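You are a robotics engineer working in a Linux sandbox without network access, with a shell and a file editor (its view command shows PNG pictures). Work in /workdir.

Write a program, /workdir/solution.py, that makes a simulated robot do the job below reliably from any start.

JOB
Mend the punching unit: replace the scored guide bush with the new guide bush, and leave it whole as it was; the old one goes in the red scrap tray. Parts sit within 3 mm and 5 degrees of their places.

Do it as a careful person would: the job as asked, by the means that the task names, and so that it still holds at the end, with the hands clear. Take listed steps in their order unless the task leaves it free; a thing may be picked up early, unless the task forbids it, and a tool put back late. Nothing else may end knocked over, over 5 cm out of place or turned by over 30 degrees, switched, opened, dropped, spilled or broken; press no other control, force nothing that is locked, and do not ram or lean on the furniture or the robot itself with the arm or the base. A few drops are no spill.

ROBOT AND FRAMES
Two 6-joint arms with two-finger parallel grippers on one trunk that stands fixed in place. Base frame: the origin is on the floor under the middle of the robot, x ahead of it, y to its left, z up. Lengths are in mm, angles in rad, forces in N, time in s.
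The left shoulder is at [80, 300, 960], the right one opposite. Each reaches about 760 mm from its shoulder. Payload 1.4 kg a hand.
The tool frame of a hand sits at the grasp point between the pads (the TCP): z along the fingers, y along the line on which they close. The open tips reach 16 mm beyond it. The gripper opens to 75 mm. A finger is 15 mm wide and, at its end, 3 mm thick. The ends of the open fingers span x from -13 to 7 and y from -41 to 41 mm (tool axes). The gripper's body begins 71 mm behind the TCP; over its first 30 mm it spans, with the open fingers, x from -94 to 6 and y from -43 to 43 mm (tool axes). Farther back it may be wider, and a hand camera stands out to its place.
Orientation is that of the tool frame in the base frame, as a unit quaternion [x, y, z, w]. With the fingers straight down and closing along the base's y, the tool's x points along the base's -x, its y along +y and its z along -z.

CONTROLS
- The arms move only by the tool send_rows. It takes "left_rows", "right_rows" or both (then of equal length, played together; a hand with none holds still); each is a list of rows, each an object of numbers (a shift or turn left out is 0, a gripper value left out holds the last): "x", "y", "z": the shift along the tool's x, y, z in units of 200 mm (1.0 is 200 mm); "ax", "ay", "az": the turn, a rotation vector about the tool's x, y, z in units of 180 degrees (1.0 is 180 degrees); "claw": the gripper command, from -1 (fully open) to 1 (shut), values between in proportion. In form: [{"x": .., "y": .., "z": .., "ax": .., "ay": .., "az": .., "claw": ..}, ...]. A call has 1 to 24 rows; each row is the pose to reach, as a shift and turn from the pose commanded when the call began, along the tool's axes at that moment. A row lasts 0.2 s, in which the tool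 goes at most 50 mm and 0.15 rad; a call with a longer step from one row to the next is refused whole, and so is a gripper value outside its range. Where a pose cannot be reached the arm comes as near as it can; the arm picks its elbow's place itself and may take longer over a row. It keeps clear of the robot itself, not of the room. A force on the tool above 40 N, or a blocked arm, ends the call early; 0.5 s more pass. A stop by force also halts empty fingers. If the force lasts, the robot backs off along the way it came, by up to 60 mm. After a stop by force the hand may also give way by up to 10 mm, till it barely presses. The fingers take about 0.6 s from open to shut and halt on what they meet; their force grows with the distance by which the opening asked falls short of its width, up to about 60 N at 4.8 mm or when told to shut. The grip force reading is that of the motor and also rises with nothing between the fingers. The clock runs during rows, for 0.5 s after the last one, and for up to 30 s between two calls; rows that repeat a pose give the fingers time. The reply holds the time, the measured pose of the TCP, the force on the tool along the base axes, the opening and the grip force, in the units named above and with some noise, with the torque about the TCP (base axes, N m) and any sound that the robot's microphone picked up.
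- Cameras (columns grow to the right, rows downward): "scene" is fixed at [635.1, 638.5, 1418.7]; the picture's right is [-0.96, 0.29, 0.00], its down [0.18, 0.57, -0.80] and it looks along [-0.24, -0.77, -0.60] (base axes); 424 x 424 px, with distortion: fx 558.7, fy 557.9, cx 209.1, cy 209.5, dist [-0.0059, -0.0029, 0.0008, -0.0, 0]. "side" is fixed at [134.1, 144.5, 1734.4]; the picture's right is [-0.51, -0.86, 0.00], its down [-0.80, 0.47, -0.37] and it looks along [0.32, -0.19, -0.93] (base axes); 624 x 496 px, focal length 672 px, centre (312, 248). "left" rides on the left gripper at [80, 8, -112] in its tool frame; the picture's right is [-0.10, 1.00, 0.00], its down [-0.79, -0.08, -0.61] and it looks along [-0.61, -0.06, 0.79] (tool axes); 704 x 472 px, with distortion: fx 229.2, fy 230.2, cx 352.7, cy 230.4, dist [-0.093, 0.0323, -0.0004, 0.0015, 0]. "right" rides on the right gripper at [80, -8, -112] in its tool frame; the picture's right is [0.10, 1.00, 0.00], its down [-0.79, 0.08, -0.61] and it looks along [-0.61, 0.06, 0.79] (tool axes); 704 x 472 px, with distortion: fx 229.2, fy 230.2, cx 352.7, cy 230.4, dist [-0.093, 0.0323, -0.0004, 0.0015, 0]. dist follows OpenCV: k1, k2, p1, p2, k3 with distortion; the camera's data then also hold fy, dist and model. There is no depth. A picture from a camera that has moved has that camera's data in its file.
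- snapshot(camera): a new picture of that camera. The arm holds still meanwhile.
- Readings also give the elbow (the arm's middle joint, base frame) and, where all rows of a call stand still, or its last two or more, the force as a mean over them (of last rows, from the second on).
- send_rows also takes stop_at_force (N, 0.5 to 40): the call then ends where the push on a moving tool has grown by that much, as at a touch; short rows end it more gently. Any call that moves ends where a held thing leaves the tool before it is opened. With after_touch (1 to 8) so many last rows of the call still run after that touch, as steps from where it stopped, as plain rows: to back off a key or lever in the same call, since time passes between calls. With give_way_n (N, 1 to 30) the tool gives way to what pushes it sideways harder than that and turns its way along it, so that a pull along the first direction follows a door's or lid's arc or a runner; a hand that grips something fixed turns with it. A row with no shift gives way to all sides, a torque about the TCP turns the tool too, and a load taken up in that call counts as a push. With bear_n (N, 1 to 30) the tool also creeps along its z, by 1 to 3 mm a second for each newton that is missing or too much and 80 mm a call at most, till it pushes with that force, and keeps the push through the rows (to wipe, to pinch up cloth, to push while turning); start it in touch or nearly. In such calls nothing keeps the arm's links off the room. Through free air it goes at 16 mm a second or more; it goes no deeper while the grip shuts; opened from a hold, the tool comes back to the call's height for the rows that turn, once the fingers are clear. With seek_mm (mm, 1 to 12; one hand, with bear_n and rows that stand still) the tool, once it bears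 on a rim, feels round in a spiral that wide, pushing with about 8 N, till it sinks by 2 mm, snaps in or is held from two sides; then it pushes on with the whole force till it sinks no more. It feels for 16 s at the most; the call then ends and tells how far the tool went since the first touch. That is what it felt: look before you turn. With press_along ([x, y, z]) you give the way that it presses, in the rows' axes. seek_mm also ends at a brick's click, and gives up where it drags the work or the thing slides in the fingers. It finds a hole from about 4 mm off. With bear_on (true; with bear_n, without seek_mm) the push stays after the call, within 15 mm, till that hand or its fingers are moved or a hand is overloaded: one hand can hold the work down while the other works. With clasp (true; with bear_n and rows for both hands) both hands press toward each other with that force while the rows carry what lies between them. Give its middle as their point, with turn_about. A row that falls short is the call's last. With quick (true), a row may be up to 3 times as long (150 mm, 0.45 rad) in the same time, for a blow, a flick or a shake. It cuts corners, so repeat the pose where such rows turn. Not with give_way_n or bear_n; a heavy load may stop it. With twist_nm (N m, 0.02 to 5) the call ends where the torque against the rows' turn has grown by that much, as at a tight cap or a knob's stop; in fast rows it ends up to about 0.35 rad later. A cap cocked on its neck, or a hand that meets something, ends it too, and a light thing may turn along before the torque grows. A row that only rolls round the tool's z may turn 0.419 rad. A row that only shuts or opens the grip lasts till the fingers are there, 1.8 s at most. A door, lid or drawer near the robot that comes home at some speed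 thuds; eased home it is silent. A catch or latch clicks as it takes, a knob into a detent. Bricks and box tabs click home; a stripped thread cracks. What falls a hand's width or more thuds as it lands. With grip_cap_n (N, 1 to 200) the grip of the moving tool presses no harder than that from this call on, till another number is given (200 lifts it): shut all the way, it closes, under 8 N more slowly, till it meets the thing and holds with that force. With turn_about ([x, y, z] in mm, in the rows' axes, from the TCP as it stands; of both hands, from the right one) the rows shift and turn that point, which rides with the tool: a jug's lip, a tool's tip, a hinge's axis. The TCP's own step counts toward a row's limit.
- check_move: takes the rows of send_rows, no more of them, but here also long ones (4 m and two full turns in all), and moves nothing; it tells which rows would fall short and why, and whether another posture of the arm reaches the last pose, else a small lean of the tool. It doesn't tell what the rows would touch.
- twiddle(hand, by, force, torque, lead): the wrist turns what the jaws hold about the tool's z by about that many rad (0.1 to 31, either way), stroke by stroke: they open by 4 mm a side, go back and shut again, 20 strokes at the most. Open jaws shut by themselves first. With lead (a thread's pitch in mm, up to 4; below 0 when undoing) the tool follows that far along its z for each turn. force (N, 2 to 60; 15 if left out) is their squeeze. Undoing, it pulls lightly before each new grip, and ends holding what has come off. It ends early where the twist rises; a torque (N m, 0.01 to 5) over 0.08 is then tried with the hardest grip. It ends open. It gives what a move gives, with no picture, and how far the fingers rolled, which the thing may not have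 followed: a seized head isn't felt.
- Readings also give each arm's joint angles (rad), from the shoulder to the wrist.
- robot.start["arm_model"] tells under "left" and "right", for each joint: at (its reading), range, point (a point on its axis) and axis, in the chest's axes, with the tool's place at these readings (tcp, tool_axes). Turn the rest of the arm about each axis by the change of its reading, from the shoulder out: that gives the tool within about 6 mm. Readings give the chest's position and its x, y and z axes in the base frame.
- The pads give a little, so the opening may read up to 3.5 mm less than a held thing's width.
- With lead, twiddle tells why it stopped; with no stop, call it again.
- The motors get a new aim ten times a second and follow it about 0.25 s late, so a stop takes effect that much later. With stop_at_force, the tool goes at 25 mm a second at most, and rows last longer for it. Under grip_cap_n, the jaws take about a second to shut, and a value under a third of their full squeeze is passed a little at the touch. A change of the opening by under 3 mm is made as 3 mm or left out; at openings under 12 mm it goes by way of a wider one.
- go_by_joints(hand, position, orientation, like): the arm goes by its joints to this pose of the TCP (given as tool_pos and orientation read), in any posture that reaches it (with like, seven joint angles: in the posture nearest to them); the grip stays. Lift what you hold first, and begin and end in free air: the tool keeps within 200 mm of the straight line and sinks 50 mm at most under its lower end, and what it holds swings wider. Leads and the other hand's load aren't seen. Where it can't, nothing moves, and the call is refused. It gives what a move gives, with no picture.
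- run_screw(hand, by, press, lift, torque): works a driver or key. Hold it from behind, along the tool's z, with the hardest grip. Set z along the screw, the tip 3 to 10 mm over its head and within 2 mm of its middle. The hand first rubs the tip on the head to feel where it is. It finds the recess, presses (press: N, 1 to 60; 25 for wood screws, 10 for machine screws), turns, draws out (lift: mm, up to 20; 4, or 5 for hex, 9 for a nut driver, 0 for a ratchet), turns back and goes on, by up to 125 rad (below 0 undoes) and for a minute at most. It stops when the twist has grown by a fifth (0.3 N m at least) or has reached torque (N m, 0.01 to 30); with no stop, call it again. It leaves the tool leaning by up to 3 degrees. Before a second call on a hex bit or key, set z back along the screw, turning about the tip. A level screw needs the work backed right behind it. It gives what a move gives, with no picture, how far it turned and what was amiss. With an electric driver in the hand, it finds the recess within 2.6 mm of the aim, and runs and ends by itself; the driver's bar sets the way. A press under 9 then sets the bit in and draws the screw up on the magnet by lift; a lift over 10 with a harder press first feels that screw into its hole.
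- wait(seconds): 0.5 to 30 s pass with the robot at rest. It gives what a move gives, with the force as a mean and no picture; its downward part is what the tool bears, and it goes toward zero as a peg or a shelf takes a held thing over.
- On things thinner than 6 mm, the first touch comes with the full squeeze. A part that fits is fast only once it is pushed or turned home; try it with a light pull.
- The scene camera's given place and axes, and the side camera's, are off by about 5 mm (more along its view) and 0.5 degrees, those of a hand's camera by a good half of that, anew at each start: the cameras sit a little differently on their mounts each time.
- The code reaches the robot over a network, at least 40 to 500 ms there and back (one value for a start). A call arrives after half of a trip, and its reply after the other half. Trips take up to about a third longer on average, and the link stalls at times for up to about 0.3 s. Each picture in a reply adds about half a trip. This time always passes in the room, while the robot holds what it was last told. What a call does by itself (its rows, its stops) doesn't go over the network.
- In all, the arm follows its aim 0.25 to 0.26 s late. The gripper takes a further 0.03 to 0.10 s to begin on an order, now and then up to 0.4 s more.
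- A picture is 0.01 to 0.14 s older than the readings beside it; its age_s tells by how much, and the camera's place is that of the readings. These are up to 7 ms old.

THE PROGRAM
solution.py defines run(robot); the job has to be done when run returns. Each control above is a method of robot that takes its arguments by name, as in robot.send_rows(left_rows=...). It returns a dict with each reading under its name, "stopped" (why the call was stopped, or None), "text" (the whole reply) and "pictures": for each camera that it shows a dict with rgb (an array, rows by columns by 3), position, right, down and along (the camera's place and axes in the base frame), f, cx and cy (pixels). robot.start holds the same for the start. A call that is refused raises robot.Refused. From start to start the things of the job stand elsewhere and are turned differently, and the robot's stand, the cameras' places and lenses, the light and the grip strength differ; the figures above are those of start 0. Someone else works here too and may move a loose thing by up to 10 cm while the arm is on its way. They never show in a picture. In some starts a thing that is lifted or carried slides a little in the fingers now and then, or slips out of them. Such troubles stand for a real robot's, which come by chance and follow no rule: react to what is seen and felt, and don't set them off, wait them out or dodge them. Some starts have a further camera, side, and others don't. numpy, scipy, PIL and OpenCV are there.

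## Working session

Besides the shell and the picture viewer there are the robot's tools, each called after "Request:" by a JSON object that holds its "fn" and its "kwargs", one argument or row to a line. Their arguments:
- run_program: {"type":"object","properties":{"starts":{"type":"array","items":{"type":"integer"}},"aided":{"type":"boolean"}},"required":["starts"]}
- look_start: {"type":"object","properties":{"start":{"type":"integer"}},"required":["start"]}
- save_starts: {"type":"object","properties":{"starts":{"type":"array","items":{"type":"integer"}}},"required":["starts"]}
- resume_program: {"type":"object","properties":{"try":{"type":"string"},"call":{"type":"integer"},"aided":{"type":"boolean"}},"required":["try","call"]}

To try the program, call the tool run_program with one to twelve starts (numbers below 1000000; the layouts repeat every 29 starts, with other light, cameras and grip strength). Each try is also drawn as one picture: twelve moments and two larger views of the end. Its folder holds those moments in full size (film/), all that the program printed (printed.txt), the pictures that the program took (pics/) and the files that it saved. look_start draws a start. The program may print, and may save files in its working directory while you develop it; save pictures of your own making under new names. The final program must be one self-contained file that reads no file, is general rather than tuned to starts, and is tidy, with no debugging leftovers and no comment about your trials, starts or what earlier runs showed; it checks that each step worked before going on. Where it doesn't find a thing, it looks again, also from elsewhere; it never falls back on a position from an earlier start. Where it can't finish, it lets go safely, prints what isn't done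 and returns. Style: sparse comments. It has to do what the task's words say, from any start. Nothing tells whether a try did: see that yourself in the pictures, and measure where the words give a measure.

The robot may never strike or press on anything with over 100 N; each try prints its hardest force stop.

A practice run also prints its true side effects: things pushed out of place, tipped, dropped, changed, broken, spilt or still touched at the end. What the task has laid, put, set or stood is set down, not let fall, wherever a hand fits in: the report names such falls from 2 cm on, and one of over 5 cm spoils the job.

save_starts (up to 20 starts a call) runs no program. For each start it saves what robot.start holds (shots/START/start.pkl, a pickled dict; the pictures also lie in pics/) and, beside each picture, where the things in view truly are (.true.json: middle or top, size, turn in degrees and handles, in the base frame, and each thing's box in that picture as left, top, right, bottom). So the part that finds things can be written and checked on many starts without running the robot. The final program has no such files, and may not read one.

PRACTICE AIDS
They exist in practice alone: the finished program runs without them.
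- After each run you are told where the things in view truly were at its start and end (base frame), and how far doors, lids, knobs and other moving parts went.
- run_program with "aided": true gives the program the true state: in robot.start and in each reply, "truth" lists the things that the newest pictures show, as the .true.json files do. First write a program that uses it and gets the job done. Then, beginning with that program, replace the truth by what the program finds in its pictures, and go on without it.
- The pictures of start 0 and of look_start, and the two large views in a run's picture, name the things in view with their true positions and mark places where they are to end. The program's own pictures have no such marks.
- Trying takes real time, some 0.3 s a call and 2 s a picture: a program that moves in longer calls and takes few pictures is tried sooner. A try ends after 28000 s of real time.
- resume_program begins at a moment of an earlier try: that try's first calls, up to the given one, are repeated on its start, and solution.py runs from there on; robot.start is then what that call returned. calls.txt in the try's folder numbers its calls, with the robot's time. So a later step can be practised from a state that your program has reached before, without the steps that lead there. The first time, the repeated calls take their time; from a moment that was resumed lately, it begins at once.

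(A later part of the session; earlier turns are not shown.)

View /tmp/v.png

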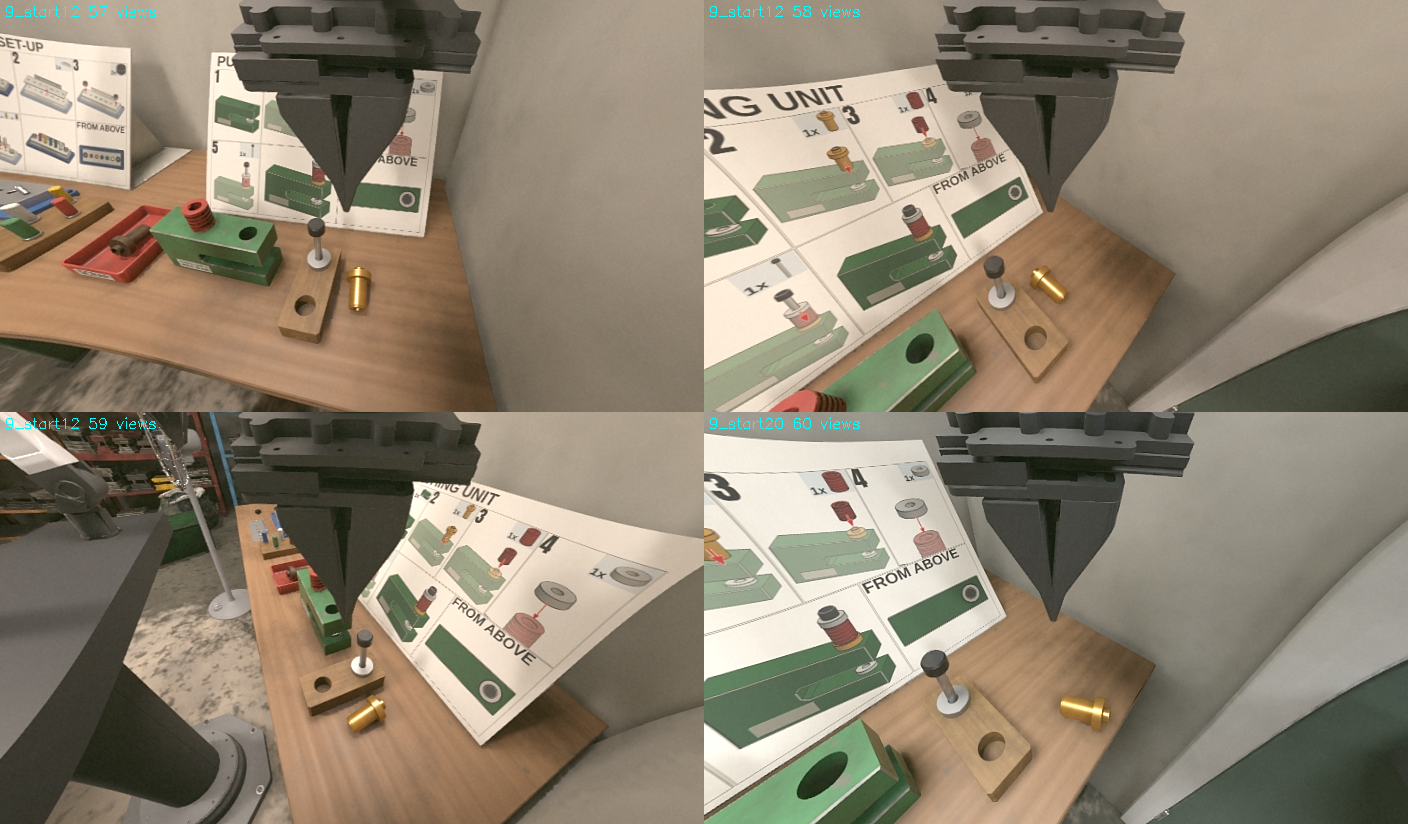

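```bash
cd /workdir; wc -l dev/p*.py dev/tape.py; cat dev/build.py; cat dev/p1_core.py
```

```text
  278 dev/p1_core.py
  306 dev/p2_shapes.py
  308 dev/p3_hand.py
  632 dev/p4_job.py
   10 dev/peck.py
    6 dev/pics.py
   46 dev/tape.py
 1586 total
import sys,re
parts=['p1_core','p2_shapes','p3_hand','p4_job']
if sys.argv[1]!='final': parts=parts+['tape']+sys.argv[2:]
s=''.join(open(f'/workdir/dev/{p}.py').read() for p in parts)
if sys.argv[1]=='final':
    s=''.join(l for l in s.splitlines(True) if not l.rstrip().endswith('#D'))
    s=re.sub(r'\n{4,}','\n\n\n',s)
open('/workdir/solution.py','w').write(s); compile(s,'solution.py','exec'); print(len(s.splitlines()),'lines')
from contextlib import suppress
from itertools import islice, product
import pickle, sys  #D

import cv2
import numpy as np
from scipy.spatial.transform import Rotation

X, Y, Z = np.eye(3)
I3 = np.eye(3)
rad = np.radians


def vec(*v):
    return np.array(v, float)


def norm(v):
    return np.linalg.norm(v, axis=-1)


def unit(v):
    return v / (norm(v)[..., None] + 1e-12)


def rot(v):
    return cv2.Rodrigues(np.asarray(v, float))[0]


def rotvec(R):
    return Rotation.from_matrix(R).as_rotvec()


def turn(a):
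    return rot(Z * a)


def lean(yaw, pitch):
    """Tool axes with the fingers down, swung forward by pitch and heading along yaw."""
    return turn(yaw) @ rot(-Y * pitch) @ np.diag([-1.0, 1.0, -1.0])


def bearing(v):
    return np.arctan2(v[1], v[0])


def spread(shift, angle):
    return np.diag(np.r_[np.broadcast_to(shift, 3), rad(np.broadcast_to(angle, 3))] ** 2)


class Trouble(Exception):
    pass


class Missed(Trouble):
    """A step failed, but the part's place is known."""


class Astray(Missed):
    """A part is not where it was thought to be."""


class Picture:
    def __init__(self, pic):
        self.img = pic["rgb"].astype(np.float32)
        self.R = Rotation.from_matrix(np.column_stack([pic["right"], pic["down"], pic["along"]])).as_matrix()
        self.t = np.array(pic["position"], float)
        self.f = vec(pic["f"], pic.get("fy", pic["f"]))
        self.c = vec(pic["cx"], pic["cy"])
        self.dist = np.array(pic.get("dist", np.zeros(5)), float)
        self.blurred = {}

    def slopes(self, blur):
        if blur not in self.blurred:
            soft = cv2.GaussianBlur(np.log(self.img + 12), (0, 0), blur)
            self.blurred[blur] = [cv2.Sobel(soft, -1, *d) * blur / 4 for d in ((1, 0), (0, 1))]
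        return self.blurred[blur]

    def project(self, P):
        Q = (P - self.t) @ self.R
        z = np.maximum(Q[..., 2], 1.0)
        x, y = Q[..., 0] / z, Q[..., 1] / z
        r = np.minimum(x * x + y * y, 9.0)
        k1, k2, p1, p2, k3 = self.dist
        g = 1 + r * (k1 + r * (k2 + r * k3))
        uv = np.stack([x * g + 2 * p1 * x * y + p2 * (r + 2 * x * x), y * g + p1 * (r + 2 * y * y) + 2 * p2 * x * y], -1)
        return np.clip(uv * self.f + self.c, -3000, 3000)

    def rays(self, uv):
        K = np.array([[self.f[0], 0, self.c[0]], [0, self.f[1], self.c[1]], [0, 0, 1]])
        xy = cv2.undistortPoints(np.asarray(uv, float).reshape(-1, 1, 2), K, self.dist).reshape(-1, 2)
        return np.c_[xy, np.ones(len(xy))] @ self.R.T

    def on_level(self, uv, z):
        d = self.rays(uv)
        return self.t + d * ((z - self.t[2]) / np.minimum(d[:, 2], -1e-3))[:, None]

    def inside(self, uv, margin=5):
        h, w = self.img.shape[:2]
        return (uv[..., 0] > margin) & (uv[..., 0] < w - 1 - margin) & (uv[..., 1] > margin) & (uv[..., 1] < h - 1 - margin)


def sample(img, uv):
    flat = uv.reshape(-1, 2).astype(np.float32)
    grid = np.resize(flat, (len(flat) // 1024 + 1, 1024, 2))
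    out = cv2.remap(img, grid, None, cv2.INTER_LINEAR, borderMode=cv2.BORDER_REPLICATE)
    return out.reshape((-1,) + img.shape[2:])[:len(flat)].reshape(uv.shape[:-1] + img.shape[2:])


# An outline has one row per point: place, tangent, way inward, colour gained inward, 1 for a thin line.
ANY, GREEN, RED = vec(0, 0, 0), vec(-1, 1, 0), vec(1, -1, 0)
DARK, YELLOW = -vec(0.3, 0.3, 0.3), vec(0, 1, -1)


def marks(P, T, D, colour, thin=0):
    cols = [np.broadcast_to(np.asarray(a, float), P.shape) for a in (P, T, D, colour)]
    return np.hstack(cols + [np.full((len(P), 1), float(thin))])


def line(a, b, inward, colour, thin=0, step=3.0, trim=2.0):
    a, b = vec(*a), vec(*b)
    length = norm(b - a)
    s = np.linspace(trim, length - trim, max(2, int(length / step)))
    return marks(a + s[:, None] * unit(b - a), unit(b - a), inward, colour, thin)


def normals(pic, edges, R, p):
    P = edges[:, :3] @ R.T + p
    uv = pic.project(P)
    along = unit(pic.project(P + 0.2 * edges[:, 3:6] @ R.T) - uv)
    n = along[:, ::-1] * (1, -1)
    n *= np.sign((n * (pic.project(P + 0.2 * edges[:, 6:9] @ R.T) - uv)).sum(1))[:, None]
    return P, uv, n


def find_edges(pic, edges, uv, n, reach):
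    """Offset along the normal, and weight, of the picture's edge that best suits each point."""
    s = np.arange(-reach - 1.5, reach + 1.6, 0.5)
    at = uv[:, None] + np.arange(s[0] - 2.5, s[-1] + 2.6, 0.5)[:, None] * n[:, None]
    side = (n[:, ::-1] * (1, -1))[:, None]
    row = sum(sample(pic.img, at + k * side) for k in (-1.2, 0, 1.2)) / 3
    colour = edges[:, None, 9:12]

    def response(row):
        step = row[:, 7:-3] + row[:, 6:-4] - row[:, 4:-6] - row[:, 3:-7]
        groove = row[:, 10:] + row[:, :-10] - 2 * row[:, 5:-5]
        change = np.where(edges[:, 12, None, None] > 0, groove, step)
        return np.where(norm(colour) > 0, (change * colour).sum(2), 0.4 * norm(change))

    e = 3 * response(row) / (row[:, 7:-3].mean(2) + row[:, 3:-7].mean(2) + row.mean((1, 2))[:, None] + 30)
    peaks = e[:, 3:-3] * (e[:, 3:-3] >= e[:, 2:-4]) * (e[:, 3:-3] >= e[:, 4:-2])
    i, k = np.arange(len(uv)), (peaks * (1 - 0.5 * (s[3:-3] / reach) ** 2)).argmax(1)
    weight = np.clip(peaks[i, k] / 0.25, 0, 1) * (peaks[i, k] > 0.06)
    # Blur shifts an edge toward its dark side, except in linear light.
    e = response((row / 255) ** 2.2)
    k = k + 1 + e[i[:, None], k[:, None] + np.arange(1, 6)].argmax(1)
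    a, b, c = e[i, k - 1], e[i, k], e[i, k + 1]
    return s[k] + 0.5 * np.clip((a - c) / (2 * np.minimum(a - 2 * b + c, -1e-9)), -0.5, 0.5), weight


def fit_pose(pic, outline, R, p, cov, pivot=None, hidden=None, reaches=(5, 3, 2, 2), start=None):
    """Pulls a body's outline onto the picture's edges. cov is the doubt in its shift and its turn about pivot."""
    pivot = p if pivot is None else pivot
    prior = np.linalg.inv(cov)
    x = np.zeros(6) if start is None else start.copy()

    def pose(x):
        Q = rot(x[3:])
        return Q @ R, pivot + Q @ (p - pivot) + x[:3]

    info, share, count = prior, 0.0, 0
    for reach in reaches:
        R1, p1 = pose(x)
        edges = outline(R1.T @ (pic.t - p1))
        P, uv, n = normals(pic, edges, R1, p1)
        seen = pic.inside(uv) if hidden is None else pic.inside(uv) & ~hidden(P)
        if seen.sum() < 8:
            return Fit(*pose(x), x, cov, 0.0, 0)
        edges, uv, n = edges[seen], uv[seen], n[seen]
        offset, weight = find_edges(pic, edges, uv, n, reach)
        goal = uv + n * offset[:, None]

        def miss(x):
            R2, p2 = pose(x)
            return ((pic.project(edges[:, :3] @ R2.T + p2) - goal) * n).sum(1)

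        for _ in range(3):
            r = miss(x)
            J = np.column_stack([(miss(x + h) - r) / h.sum() for h in np.diag([1e-2] * 3 + [1e-4] * 3)])
            w = weight / (1 + (r / max(0.5, reach / 4)) ** 2) / 0.7 ** 2
            info = J.T @ (J * w[:, None]) + prior
            x = x - np.linalg.solve(info, J.T @ (w * r) + prior @ x)
        good = (weight > 0) & (np.abs(miss(x)) < 0.9)
        share, count = good.mean(), int(good.sum())
    return Fit(*pose(x), x, np.linalg.inv(info), share, count)


class Fit:
    def __init__(self, R, p, x, cov, share, count):
        self.R, self.p, self.x, self.cov, self.share, self.count = R, p, x, cov, share, count


def match(pic, outline, spots, R, blur, hidden):
    """For each spot: how well the outline suits the picture's edges there, and the share of it that is in sight."""
    gx, gy = pic.slopes(blur)
    out = np.zeros((2, len(spots)))
    tiles = np.unique(np.floor((spots - spots.min(0, initial=np.inf)) / 45), axis=0, return_inverse=True)[1].ravel()
    for tile in np.unique(tiles):
        these = tiles == tile
        middle = spots[these].mean(0)
        edges = outline((pic.t - middle) @ R)
        edges = edges[edges[:, 12] == 0]
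        edges = edges[::len(edges) // 70 + 1]
        P, _, n = normals(pic, edges, R, middle)
        uv = pic.project(P + (spots[these] - middle)[:, None])
        a, b = sample(gx, uv), sample(gy, uv)
        across, along = a * n[:, :1] + b * n[:, 1:], a * n[:, 1:] - b * n[:, :1]
        colour, u, v = edges[:, 9:12], (across ** 2).sum(2), (along ** 2).sum(2)
        gain = (across * colour).sum(2)
        score = np.where(norm(colour) > 0, gain / np.sqrt(gain ** 2 + (along * colour).sum(2) ** 2 + 0.05 ** 2),
                         (u - v) / (u + v + 0.07 ** 2))
        seen = pic.inside(uv, 2) if hidden is None else pic.inside(uv, 2) & ~hidden(P)
        out[:, these] = (score * seen).mean(1), seen.mean(1)
    return out


def sweep(pic, outline, spots, turns=(I3,), blur=1.0, hidden=None):
    """Scores the outline at each spot and in each turn; yields (score, R, p), best first and well apart."""
    spots = spots[pic.inside(pic.project(spots), -20)]
    scores, seen = np.stack([match(pic, outline, spots, R, blur, hidden) for R in turns], 2)
    scores /= np.maximum(seen, 0.65)
    while scores.size and scores.max() > 0:
        i, k = np.unravel_index(scores.argmax(), scores.shape)
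        yield scores[i, k], turns[k], spots[i]
        scores[np.ix_(norm(spots - spots[i]) < 20, [np.trace(R.T @ turns[k]) > 2.8 for R in turns])] = 0


def yaws(step, span=360):
    return [turn(a) for a in rad(np.arange(0, span, step))]


def grid(centre, reach, step):
    x, y = (np.arange(-r, r + 0.1, step) for r in np.broadcast_to(reach, 2))
    return centre + np.stack(np.meshgrid(x, y, [0.0]), -1).reshape(-1, 3)


class Arm:
    def __init__(self, model, chest):
        keep = [i for i, a in enumerate(model["axis"]) if norm(vec(*a)) > 0.5]
        self.keep = keep
        self.q0 = vec(*model["at"])[keep]
        self.limits = np.array(model["range"])[keep]
        self.points = np.array(model["point"])[keep] + chest
        self.axes = unit(np.array(model["axis"])[keep])
        self.tcp = vec(*model["tcp"]) + chest
        self.R0 = Rotation.from_matrix(np.array(model["tool_axes"]).T).as_matrix()

    def forward(self, q):
        R, t, points, axes = I3, np.zeros(3), [], []
        for point, axis, a in zip(self.points, self.axes, q - self.q0):
            points.append(R @ point + t)
            axes.append(R @ axis)
            Q = rot(axis * a)
            t, R = t + R @ (point - Q @ point), R @ Q
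        p = R @ self.tcp + t
        return p, R @ self.R0, np.vstack([np.cross(axes, p - np.array(points)).T, np.array(axes).T])

    def inverse(self, p, R, q):
        scale = vec(1, 1, 1, 200, 200, 200)
        for _ in range(40):
            p1, R1, J = self.forward(q)
            e = np.r_[p - p1, rotvec(R @ R1.T)] * scale
            if norm(e) < 0.01:
                break
            J = J * scale[:, None]
            dq = np.linalg.solve(J.T @ J + 4 * np.eye(6), J.T @ e)
            q = np.clip(q + dq * min(1, 0.4 / np.abs(dq).max()), self.limits[:, 0], self.limits[:, 1])
        return q, norm(e)
```

```bash
cd /workdir; cat dev/p2_shapes.py
```

```text
def finger_outline(gap):
    out = []
    for s in (-1, 1):
        tip, end, corner, front, kink, heel = ((x, s * (gap / 2 + u), z) for x, u, z in (
            (6.4, 0, 13.8), (6.4, 2.5, 13.8), (-6.5, 0, 14.1), (-33.6, 0, -25), (6.5, 7.3, -12.7), (6.3, 22.1, -48)))
        out += [line(tip, end, -Z, DARK, step=0.8, trim=0.7), line(tip, corner, s * Y, DARK, step=4, trim=3),
                line(corner, front, s * Y, DARK), line(end, kink, -s * Y, DARK), line(kink, heel, -s * Y, DARK)]
    return np.vstack(out)


def circle(z, r, colour=ANY, x=0.0):
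    a = np.linspace(0, 2 * np.pi, int(4 * r), endpoint=False)
    out = np.c_[np.cos(a), np.sin(a), 0 * a]
    return marks(r * out + vec(x, 0, z), np.cross(Z, out), -out, colour)


def behind_cylinder(eye, P, low, high, r):
    d = eye - P
    ends = (vec(low, high)[:, None] - P[:, 2]) / np.where(np.abs(d[:, 2]) < 1e-6, 1e-6, d[:, 2])
    first, last = np.maximum(ends.min(0), 0), np.minimum(ends.max(0), 1)
    s = np.clip(-(P[:, :2] * d[:, :2]).sum(1) / ((d[:, :2] ** 2).sum(1) + 1e-9), first, last)
    return (first < last) & (norm(P[:, :2] + s[:, None] * d[:, :2]) < r)


def behind_box(eye, P, low, high):
    d = np.where(np.abs(eye - P) < 1e-6, 1e-6, eye - P)
    a, b = (low - P) / d, (high - P) / d
    return np.maximum(np.minimum(a, b).max(1), 0) < np.minimum(np.maximum(a, b).min(1), 1)


class Round:
    """A turned part along z: cylinders (low, high, radius, colour or None if not drawn) and bores (z, radius).
    level is the fingertips' height on it when it stands, lying its tilt in degrees when it lies."""

    def __init__(self, steps, bores=(), level=0.0, lying=90.0):
        self.steps, self.level, self.lying = steps, level, rad(lying)
        self.high = max(step[1] for step in steps)
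        low, high, self.radius, _ = max(steps, key=lambda step: step[2])
        self.waist = (low + high) / 2
        self.drawn = [step for step in steps if step[3] is not None]
        self.rims = np.vstack([circle(z, r) for low, high, r, _ in self.drawn for z in (low, high)[high - low < 3:]]
                              + [circle(z, r, DARK) for z, r in bores])
        self.hull = np.array([r * R[0] + z * Z for low, high, r, _ in steps
                              for z in np.linspace(low, high, 2 + int((high - low) / 20)) for R in yaws(45)])

    def hides(self, eye, P, grow=-0.1):
        return np.any([behind_cylinder(eye, P, low - grow, high + grow, r + grow) for low, high, r, _ in self.steps], 0)

    def aside(self, P, R):
        axis = R[:2, 2]
        s = np.clip(P[..., :2] @ axis / (axis @ axis + 1e-9), 0, self.high)
        return norm(P[..., :2] - s[..., None] * axis) - self.radius

    def outline(self, eye):
        out = [self.rims]
        for low, high, r, colour in self.drawn:
            if high - low > 3 and norm(eye[:2]) > r:
                for s in (-1, 1):
                    way = turn(s * np.arccos(r / norm(eye[:2]))) @ unit(eye * (1, 1, 0))
                    out.append(line(r * way + low * Z, r * way + high * Z, -way, colour, step=1.8, trim=1.2))
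        out = np.vstack(out)
        return out[~self.hides(eye, out[:, :3])]


class Box:
    """An upright box standing on z = 0, with further marks on its top."""

    def __init__(self, x, y, high, colour=ANY, top=()):
        self.hull = np.array([(x[0], y[0], 0), (x[1], y[1], high)], float)
        self.high, self.colour, self.top = high, colour, list(top)

    def hides(self, eye, P, grow=-0.1):
        return behind_box(eye, P, self.hull[0] - grow, self.hull[1] + grow)

    def aside(self, P, R):
        d = np.maximum(self.hull[0] - P @ R, P @ R - self.hull[1])[..., :2]
        return norm(np.maximum(d, 0)) + np.minimum(d.max(-1), 0)

    def outline(self, eye):
        (x0, y0, _), (x1, y1, h) = self.hull
        ring = [vec(x0, y0, 0), vec(x1, y0, 0), vec(x1, y1, 0), vec(x0, y1, 0)]
        sides = [(a, b, np.cross(Z, unit(b - a))) for a, b in zip(ring, ring[1:] + ring[:1])]
        facing = [(eye - a) @ inward < 0 for a, _, inward in sides]
        out = list(self.top)
        for i, (a, b, inward) in enumerate(sides):
            out.append(line(a + h * Z, b + h * Z, inward, ANY if facing[i] else self.colour))
            if facing[i]:
                out.append(line(a, b, Z, self.colour))
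            if facing[i] != facing[i - 1]:
                out.append(line(a, a + h * Z, b - a if facing[i] else inward, self.colour))
        return np.vstack(out)


class Thing:
    """A shape and its place; p is None while the place is unknown. A part has its home in the unit."""

    def __init__(self, name, shape, home=None, hue=None):
        self.name, self.shape, self.whole, self.home, self.hue = name, shape, shape, home, hue
        self.R, self.p = I3, None

    def hides(self, eye, P):
        return self.shape.hides((eye - self.p) @ self.R, (P - self.p) @ self.R, 1.5) & (self.shape is not TRAY)

    def aside(self, P):
        return self.shape.aside(P - self.p, self.R)

    def top(self):
        return self.p[2] + (self.shape.hull @ self.R[2]).max()

    def gap_to(self, P):
        side, above = self.aside(P), P[:, 2] - self.top()
        if self.shape is TRAY:
            side = np.abs(side + 2) - 2
        return np.where((side > 0) & (above > 0), np.hypot(side, above), np.maximum(side, above))

    def upright(self):
        return self.R[2, 2] > 0.97

    def waist(self):
        return self.p + self.shape.waist * self.R[:, 2]


def punch_shape(collar):
    return Round([(0.8, collar, 4.95, ANY), (collar, collar + 10, 16.8, ANY), (collar + 10, 90, 4.95, ANY),
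                  (90, 101.7, 11, DARK), (101.7, 103.7, 9.4, DARK)], level=collar + 1.5, lying=88)


def bush_shape(colour):
    return Round([(0, 3, 11, None), (3, 38.7, 12, colour), (38.7, 48, 17.7, colour), (48, 55, 7.6, None)], [(55, 5.5)], 40, 80.5)


# The unit's own frame is the world: origin on the bench under the punch, y from the nose to the back, z up.
TOP, NOSE, BACK, HALF = 82.0, -25.8, 136.8, 26.0
BENCH, TRAY_FLOOR, WIDE_HOLE = 740.0, 4.0, -65.7
FRAME = Box((-HALF, HALF), (NOSE, BACK), TOP)
HOLE = circle(30, 5.9, DARK)
BLOCK = Box((-95.7, 28.3), (-26, 26), 30, ANY, [HOLE, circle(30, 12.65, DARK, WIDE_HOLE)])
TRAY = Box((-65, 65), (-50, 50), 28, RED)
OLD_BUSH, NEW_BUSH = bush_shape(ANY), bush_shape(YELLOW)
SPRING = Round([(0, 1.2, 15, None), (1.2, 34, 15.75, RED)], [(0, 8.4), (34, 8.4)], 10)
PUNCH = punch_shape(80)
BARE_PUNCH = Round([(0.8, 90, 4.95, ANY), (90, 101.7, 11, DARK), (101.7, 103.7, 9.4, DARK)], lying=84)
HEAD = Round([(0, 11.7, 10.85, DARK), (11.7, 13.7, 9.4, DARK)])
COLLAR = Round([(0, 10, 16.7, ANY), (10, 22, 4.95, ANY), (22, 66, 5, None), (66, 104, 11, None)], level=2)
STACK = Round([(82, 92, 18, ANY), (92, 126, 15.8, RED), (126, 136, 17, ANY), (136, 150, 11, DARK)])


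def frame_outline(eye):
    s = 1.0 if eye[0] > 0 else -1.0
    far, rim, face = -s * 24.9, s * 25.25, s * HALF
    out = [line((rim, NOSE, 81.25), (rim, BACK, 81.25), Z, GREEN, 1)]
    if eye[2] > TOP + 10:
        out.append(line((far, NOSE, TOP), (far, BACK, TOP), s * X, GREEN))
    for y, inward, ledges in ((NOSE, Y, (TOP, 50, 28.4)), (BACK, -Y, (TOP,))):
        if (y - eye[1]) * inward[1] > 15:
            out += [line((far, y, z), (-far, y, z), -Z, ANY) for z in ledges]
            out += [line((-s * 24.6, y, low), (-s * 24.6, y, high), s * X, GREEN) for low, high in ((1, 26), (52, 80))]
        elif (y - eye[1]) * inward[1] < 0 and eye[2] > TOP + 10:
            out.append(line((far, y, TOP), (-far, y, TOP), inward, GREEN))
    if abs(eye[0]) > HALF + 15:
        out += [line((face, 135.5, 1), (face, 135.5, 80.5), -Y, GREEN), line((face, -24.4, 0.8), (face, 135.5, 0.8), Z, GREEN),
                line((face, -24.5, 52), (face, -24.5, 80.5), Y, GREEN), line((face, -24.3, 1), (face, -24.3, 26), Y, GREEN),
                line((rim, NOSE, 27.7), (rim, 66, 27.7), Z, GREEN, 1)]
        if s < 0:
            out += [line((face, 66, 24), (face, 122, 24), -Z, -DARK), line((face, 66, 4.3), (face, 66, 24), Y, -DARK),
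                    line((face, 121.9, 4.3), (face, 121.9, 24), -Y, -DARK)]
    return np.vstack(out)


def seek_frame(pic, hidden, reach=56):
    """Rough shift and turn of the frame's outline that best fits the green in the picture."""
    soft = cv2.GaussianBlur(pic.img, (0, 0), 1)
    green = np.clip((soft[..., 1] - soft[..., 0]) / (soft.sum(2) + 20) * 10, 0, 1)
    green = cv2.GaussianBlur(green, (0, 0), 2)
    edges = frame_outline(pic.t)
    edges = edges[(edges[:, 12] == 0) & (edges[:, 10] == 1) & ~hidden(edges[:, :3])]
    middle = vec(0, 55, 50)
    sight = unit(middle - pic.t)
    shifts = np.mgrid[-reach:reach + 1:2, -reach:reach + 1:2].reshape(2, -1).T
    found = []
    for roll in rad([-8, -4, 0, 4, 8]):
        for depth in (-24, -12, 0, 12, 24):
            R = rot(sight * roll)
            p = middle - R @ middle + sight * depth
            _, uv, n = normals(pic, edges, R, p)
            at = uv + shifts[:, None]
            score = (sample(green, at + 3 * n) - sample(green, at - 3 * n)).mean(1)
            centre = pic.project(middle) + shifts[score.argmax()]
            swing = rot(np.cross(sight, unit(pic.rays(centre)[0])))
            found.append((score.max(), swing @ R, pic.t + swing @ (p - pic.t)))
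    return [f[1:] for f in sorted(found, key=lambda f: -f[0])[:4]]


def unit_outline(eye):
    frame, stack = frame_outline(eye), STACK.outline(eye)
    return np.vstack([frame[~STACK.hides(eye, frame[:, :3])], stack[np.abs(stack[:, 5]) > 0.5]])


def seek_unit(pic, hidden):
    """The unit's best fit anywhere on the bench, for a picture placed in the base frame."""
    soft = cv2.GaussianBlur(pic.img, (0, 0), 2)
    green = (soft[..., 1] - np.maximum(soft[..., 0], soft[..., 2])) / (soft.sum(2) + 20)
    spots = grid(vec(450, 0, BENCH), (400, 750), 8)
    uv = pic.project(spots + 60 * Z)
    spots = spots[pic.inside(uv) & (sample(cv2.dilate(green, np.ones((9, 9))), uv) > 0.02)]
    fits = []
    for score, R, p in islice(sweep(pic, unit_outline, spots, yaws(10), 2.5, hidden), 5):
        fit = fit_pose(pic, frame_outline, R, p, spread(15, 4), p + R @ vec(0, 55, 50),
                       lambda P: hidden(P) | STACK.hides((pic.t - p) @ R, (P - p) @ R, 2), (8, 6, 4, 3, 2))
        fit.score = score  #D
        if score > 0.55 and fit.share > 0.78 and fit.count > 120:
            fits.append(fit)
    return max(fits, key=lambda f: f.count * f.share, default=None)


def tint(pic, spots, r, z, hue):
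    """How much more of a hue there is in a ring at each spot than round about it."""
    inner, outer = (np.log(sample(pic.img, pic.project(spots[..., None, :] + ring[::len(ring) // 16, :3])) + 8) @ hue
                    for ring in (circle(z, r), circle(0, 2 * r + 30)))
    return inner.mean(-1) - np.median(outer, -1)


def seek(pic, shape, centre, reach, hidden, R=I3):
    """The best fit within reach of centre and on its level, or None. A turned part keeps the tilt of R."""
    blur = max(1.0, 300 / norm(centre - pic.t))
    if shape is BLOCK:
        holes = islice(sweep(pic, lambda eye: HOLE, grid(centre, reach, 2), blur=0.8 * blur, hidden=hidden), 8)
        found = [c for _, _, p in holes for c in islice(sweep(pic, shape.outline, p[None], yaws(4), 1.2 * blur, hidden), 1)]
        least = 0.56
    elif shape is TRAY:
        spots = grid(centre, reach, 6)
        spots = spots[tint(pic, spots, 32, 15, RED) > 0.2]
        found, least = list(islice(sweep(pic, shape.outline, spots, yaws(6, 180), 2 * blur, hidden), 2)), 0.6
    else:
        spots = grid(centre, reach, 3 if reach > 30 else 1.5)
        if shape is NEW_BUSH and reach > 30:
            spots = spots[tint(pic, spots, 13, 48, YELLOW) > 0.15]
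        found, least = list(islice(sweep(pic, shape.outline, spots, [R], blur, hidden), 2)), 0.42
    for score, R, p in sorted(found, key=lambda c: -c[0])[:2]:
        fit = fit_pose(pic, shape.outline, R, p, spread((4, 4, 0.01), (0.01, 0.01, 3)), None, hidden, (4, 3, 2, 2))
        pic.log['notes'].append(('seek', round(score, 2), round(fit.share, 2), fit.count, fit.p.round(1)))  #D
        if score > least and fit.share > (0.3 if shape is TRAY else 0.45):
            return fit
    return None


def coloured(views, hue, P):
    """How much of a hue each point shows, in the view where it shows least."""
    least = np.full(len(P), np.inf)
    for pic, hidden in views:
        uv = pic.project(P)
        shade = cv2.dilate(cv2.GaussianBlur(np.log(pic.img + 8) @ hue, (0, 0), 2), np.ones((5, 5)))
        least = np.minimum(least, np.where(pic.inside(uv) & ~hidden(P), sample(shade, uv), np.inf))
    return np.where(least < np.inf, least, -np.inf)


def seek_fallen(views, shape, hue, centre, ground, holes):
    """The place (R, p) of a turned part that stands, lies or leans near centre, or stands in one of the holes; or None."""
    def best(R, spots, likely):
        score, seen = sum(match(pic, shape.outline, spots, R, 1.5, hidden) for pic, hidden in views)
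        score /= np.maximum(seen, 1.4)
        return score.max() + 0.08 * likely, likely, R, spots[score.argmax()]

    spots = grid(centre * (1, 1, 0), 140, 4)
    colour = np.max([coloured(views, hue, spots + (ground(spots) + z)[:, None] * Z) for z in (14, shape.waist)], 0)
    spots, found = spots[np.argsort(-colour)[:400]], [best(I3, holes, True)]
    for tilt in (0, shape.lying, *rad(np.linspace(18, 66, 4)), *rad(np.linspace(100, 180, 6 * (shape is not SPRING)))):
        for R in yaws(360 / (1 + int(shape.high * np.sin(tilt) / 2.2))):
            R = R @ rot(Y * tilt)
            hull = (shape.hull - shape.waist * Z) @ R.T
            z = (ground(spots[:, None] + hull) - hull[:, 2]).max(1)
            found.append(best(R, spots + z[:, None] * Z - shape.waist * R[:, 2], tilt in (0, shape.lying)))
    most, place = 1.15, None
    for score, likely, R, p in sorted(found, key=lambda c: -c[0])[:8]:
        cov = doubt = spread((3, 3, 0.3), (0.5, 0.5, 5)) if likely else spread(3, 6)
        fits = []
        for pic, hidden in views * 2:
            fits.append(fit_pose(pic, shape.outline, R, p, cov, p + shape.waist * R[:, 2], hidden, (4, 2, 2)))
            R, p, cov = fits[-1].R, fits[-1].p, fits[-1].cov + 0.1 * doubt
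        share = np.average([fit.share for fit in fits], weights=[fit.count + 1 for fit in fits])
        pic.log['notes'].append(('any', round(np.degrees(np.arccos(R[2, 2]))), round(float(score), 2), round(float(share), 2), p + R[:, 2] * shape.high / 2))  #D
        if score + share > most:
            most, place = score + share, (R, p)
    return place


def seek_slid(pic, part, hidden):
    """The best fit of a held part that may have slid down in the fingers or swung about their line."""
    found, waist, jaws = [], part.waist(), pic.axes[:, 1]
    for R in [rot(jaws * a) @ part.R for a in rad(np.arange(-28, 29, 4))]:
        spots = waist - part.shape.waist * R[:, 2] + np.arange(-14, 7, 1.5)[:, None] * Z
        found += islice(sweep(pic, part.shape.outline, spots, [R], hidden=hidden), 1)
    _, R, p = max(found, key=lambda c: c[0], default=(0, part.R, part.p))
    cov = np.zeros((6, 6))
    cov[3:, 3:] = np.outer(jaws, jaws) * rad(3) ** 2
    return fit_pose(pic, part.shape.outline, R, p, cov + spread((1, 1, 2), 0.3), p + part.shape.waist * R[:, 2], hidden, (4, 3, 2, 2))


def slid(pic, shape, R, p, span, hidden=None):
    """How far along its axis from p the shape is seen."""
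    spots = p + np.arange(*span, 0.5)[:, None] * R[:, 2]
    score, _, place = next(sweep(pic, shape.outline, spots, [R], 0.8, hidden), (0, R, p))
    pic.log['notes'].append(('along', round(score, 2), round((place - p) @ R[:, 2], 1)))  #D
    return (place - p) @ R[:, 2] if score > 0.3 else np.inf
```

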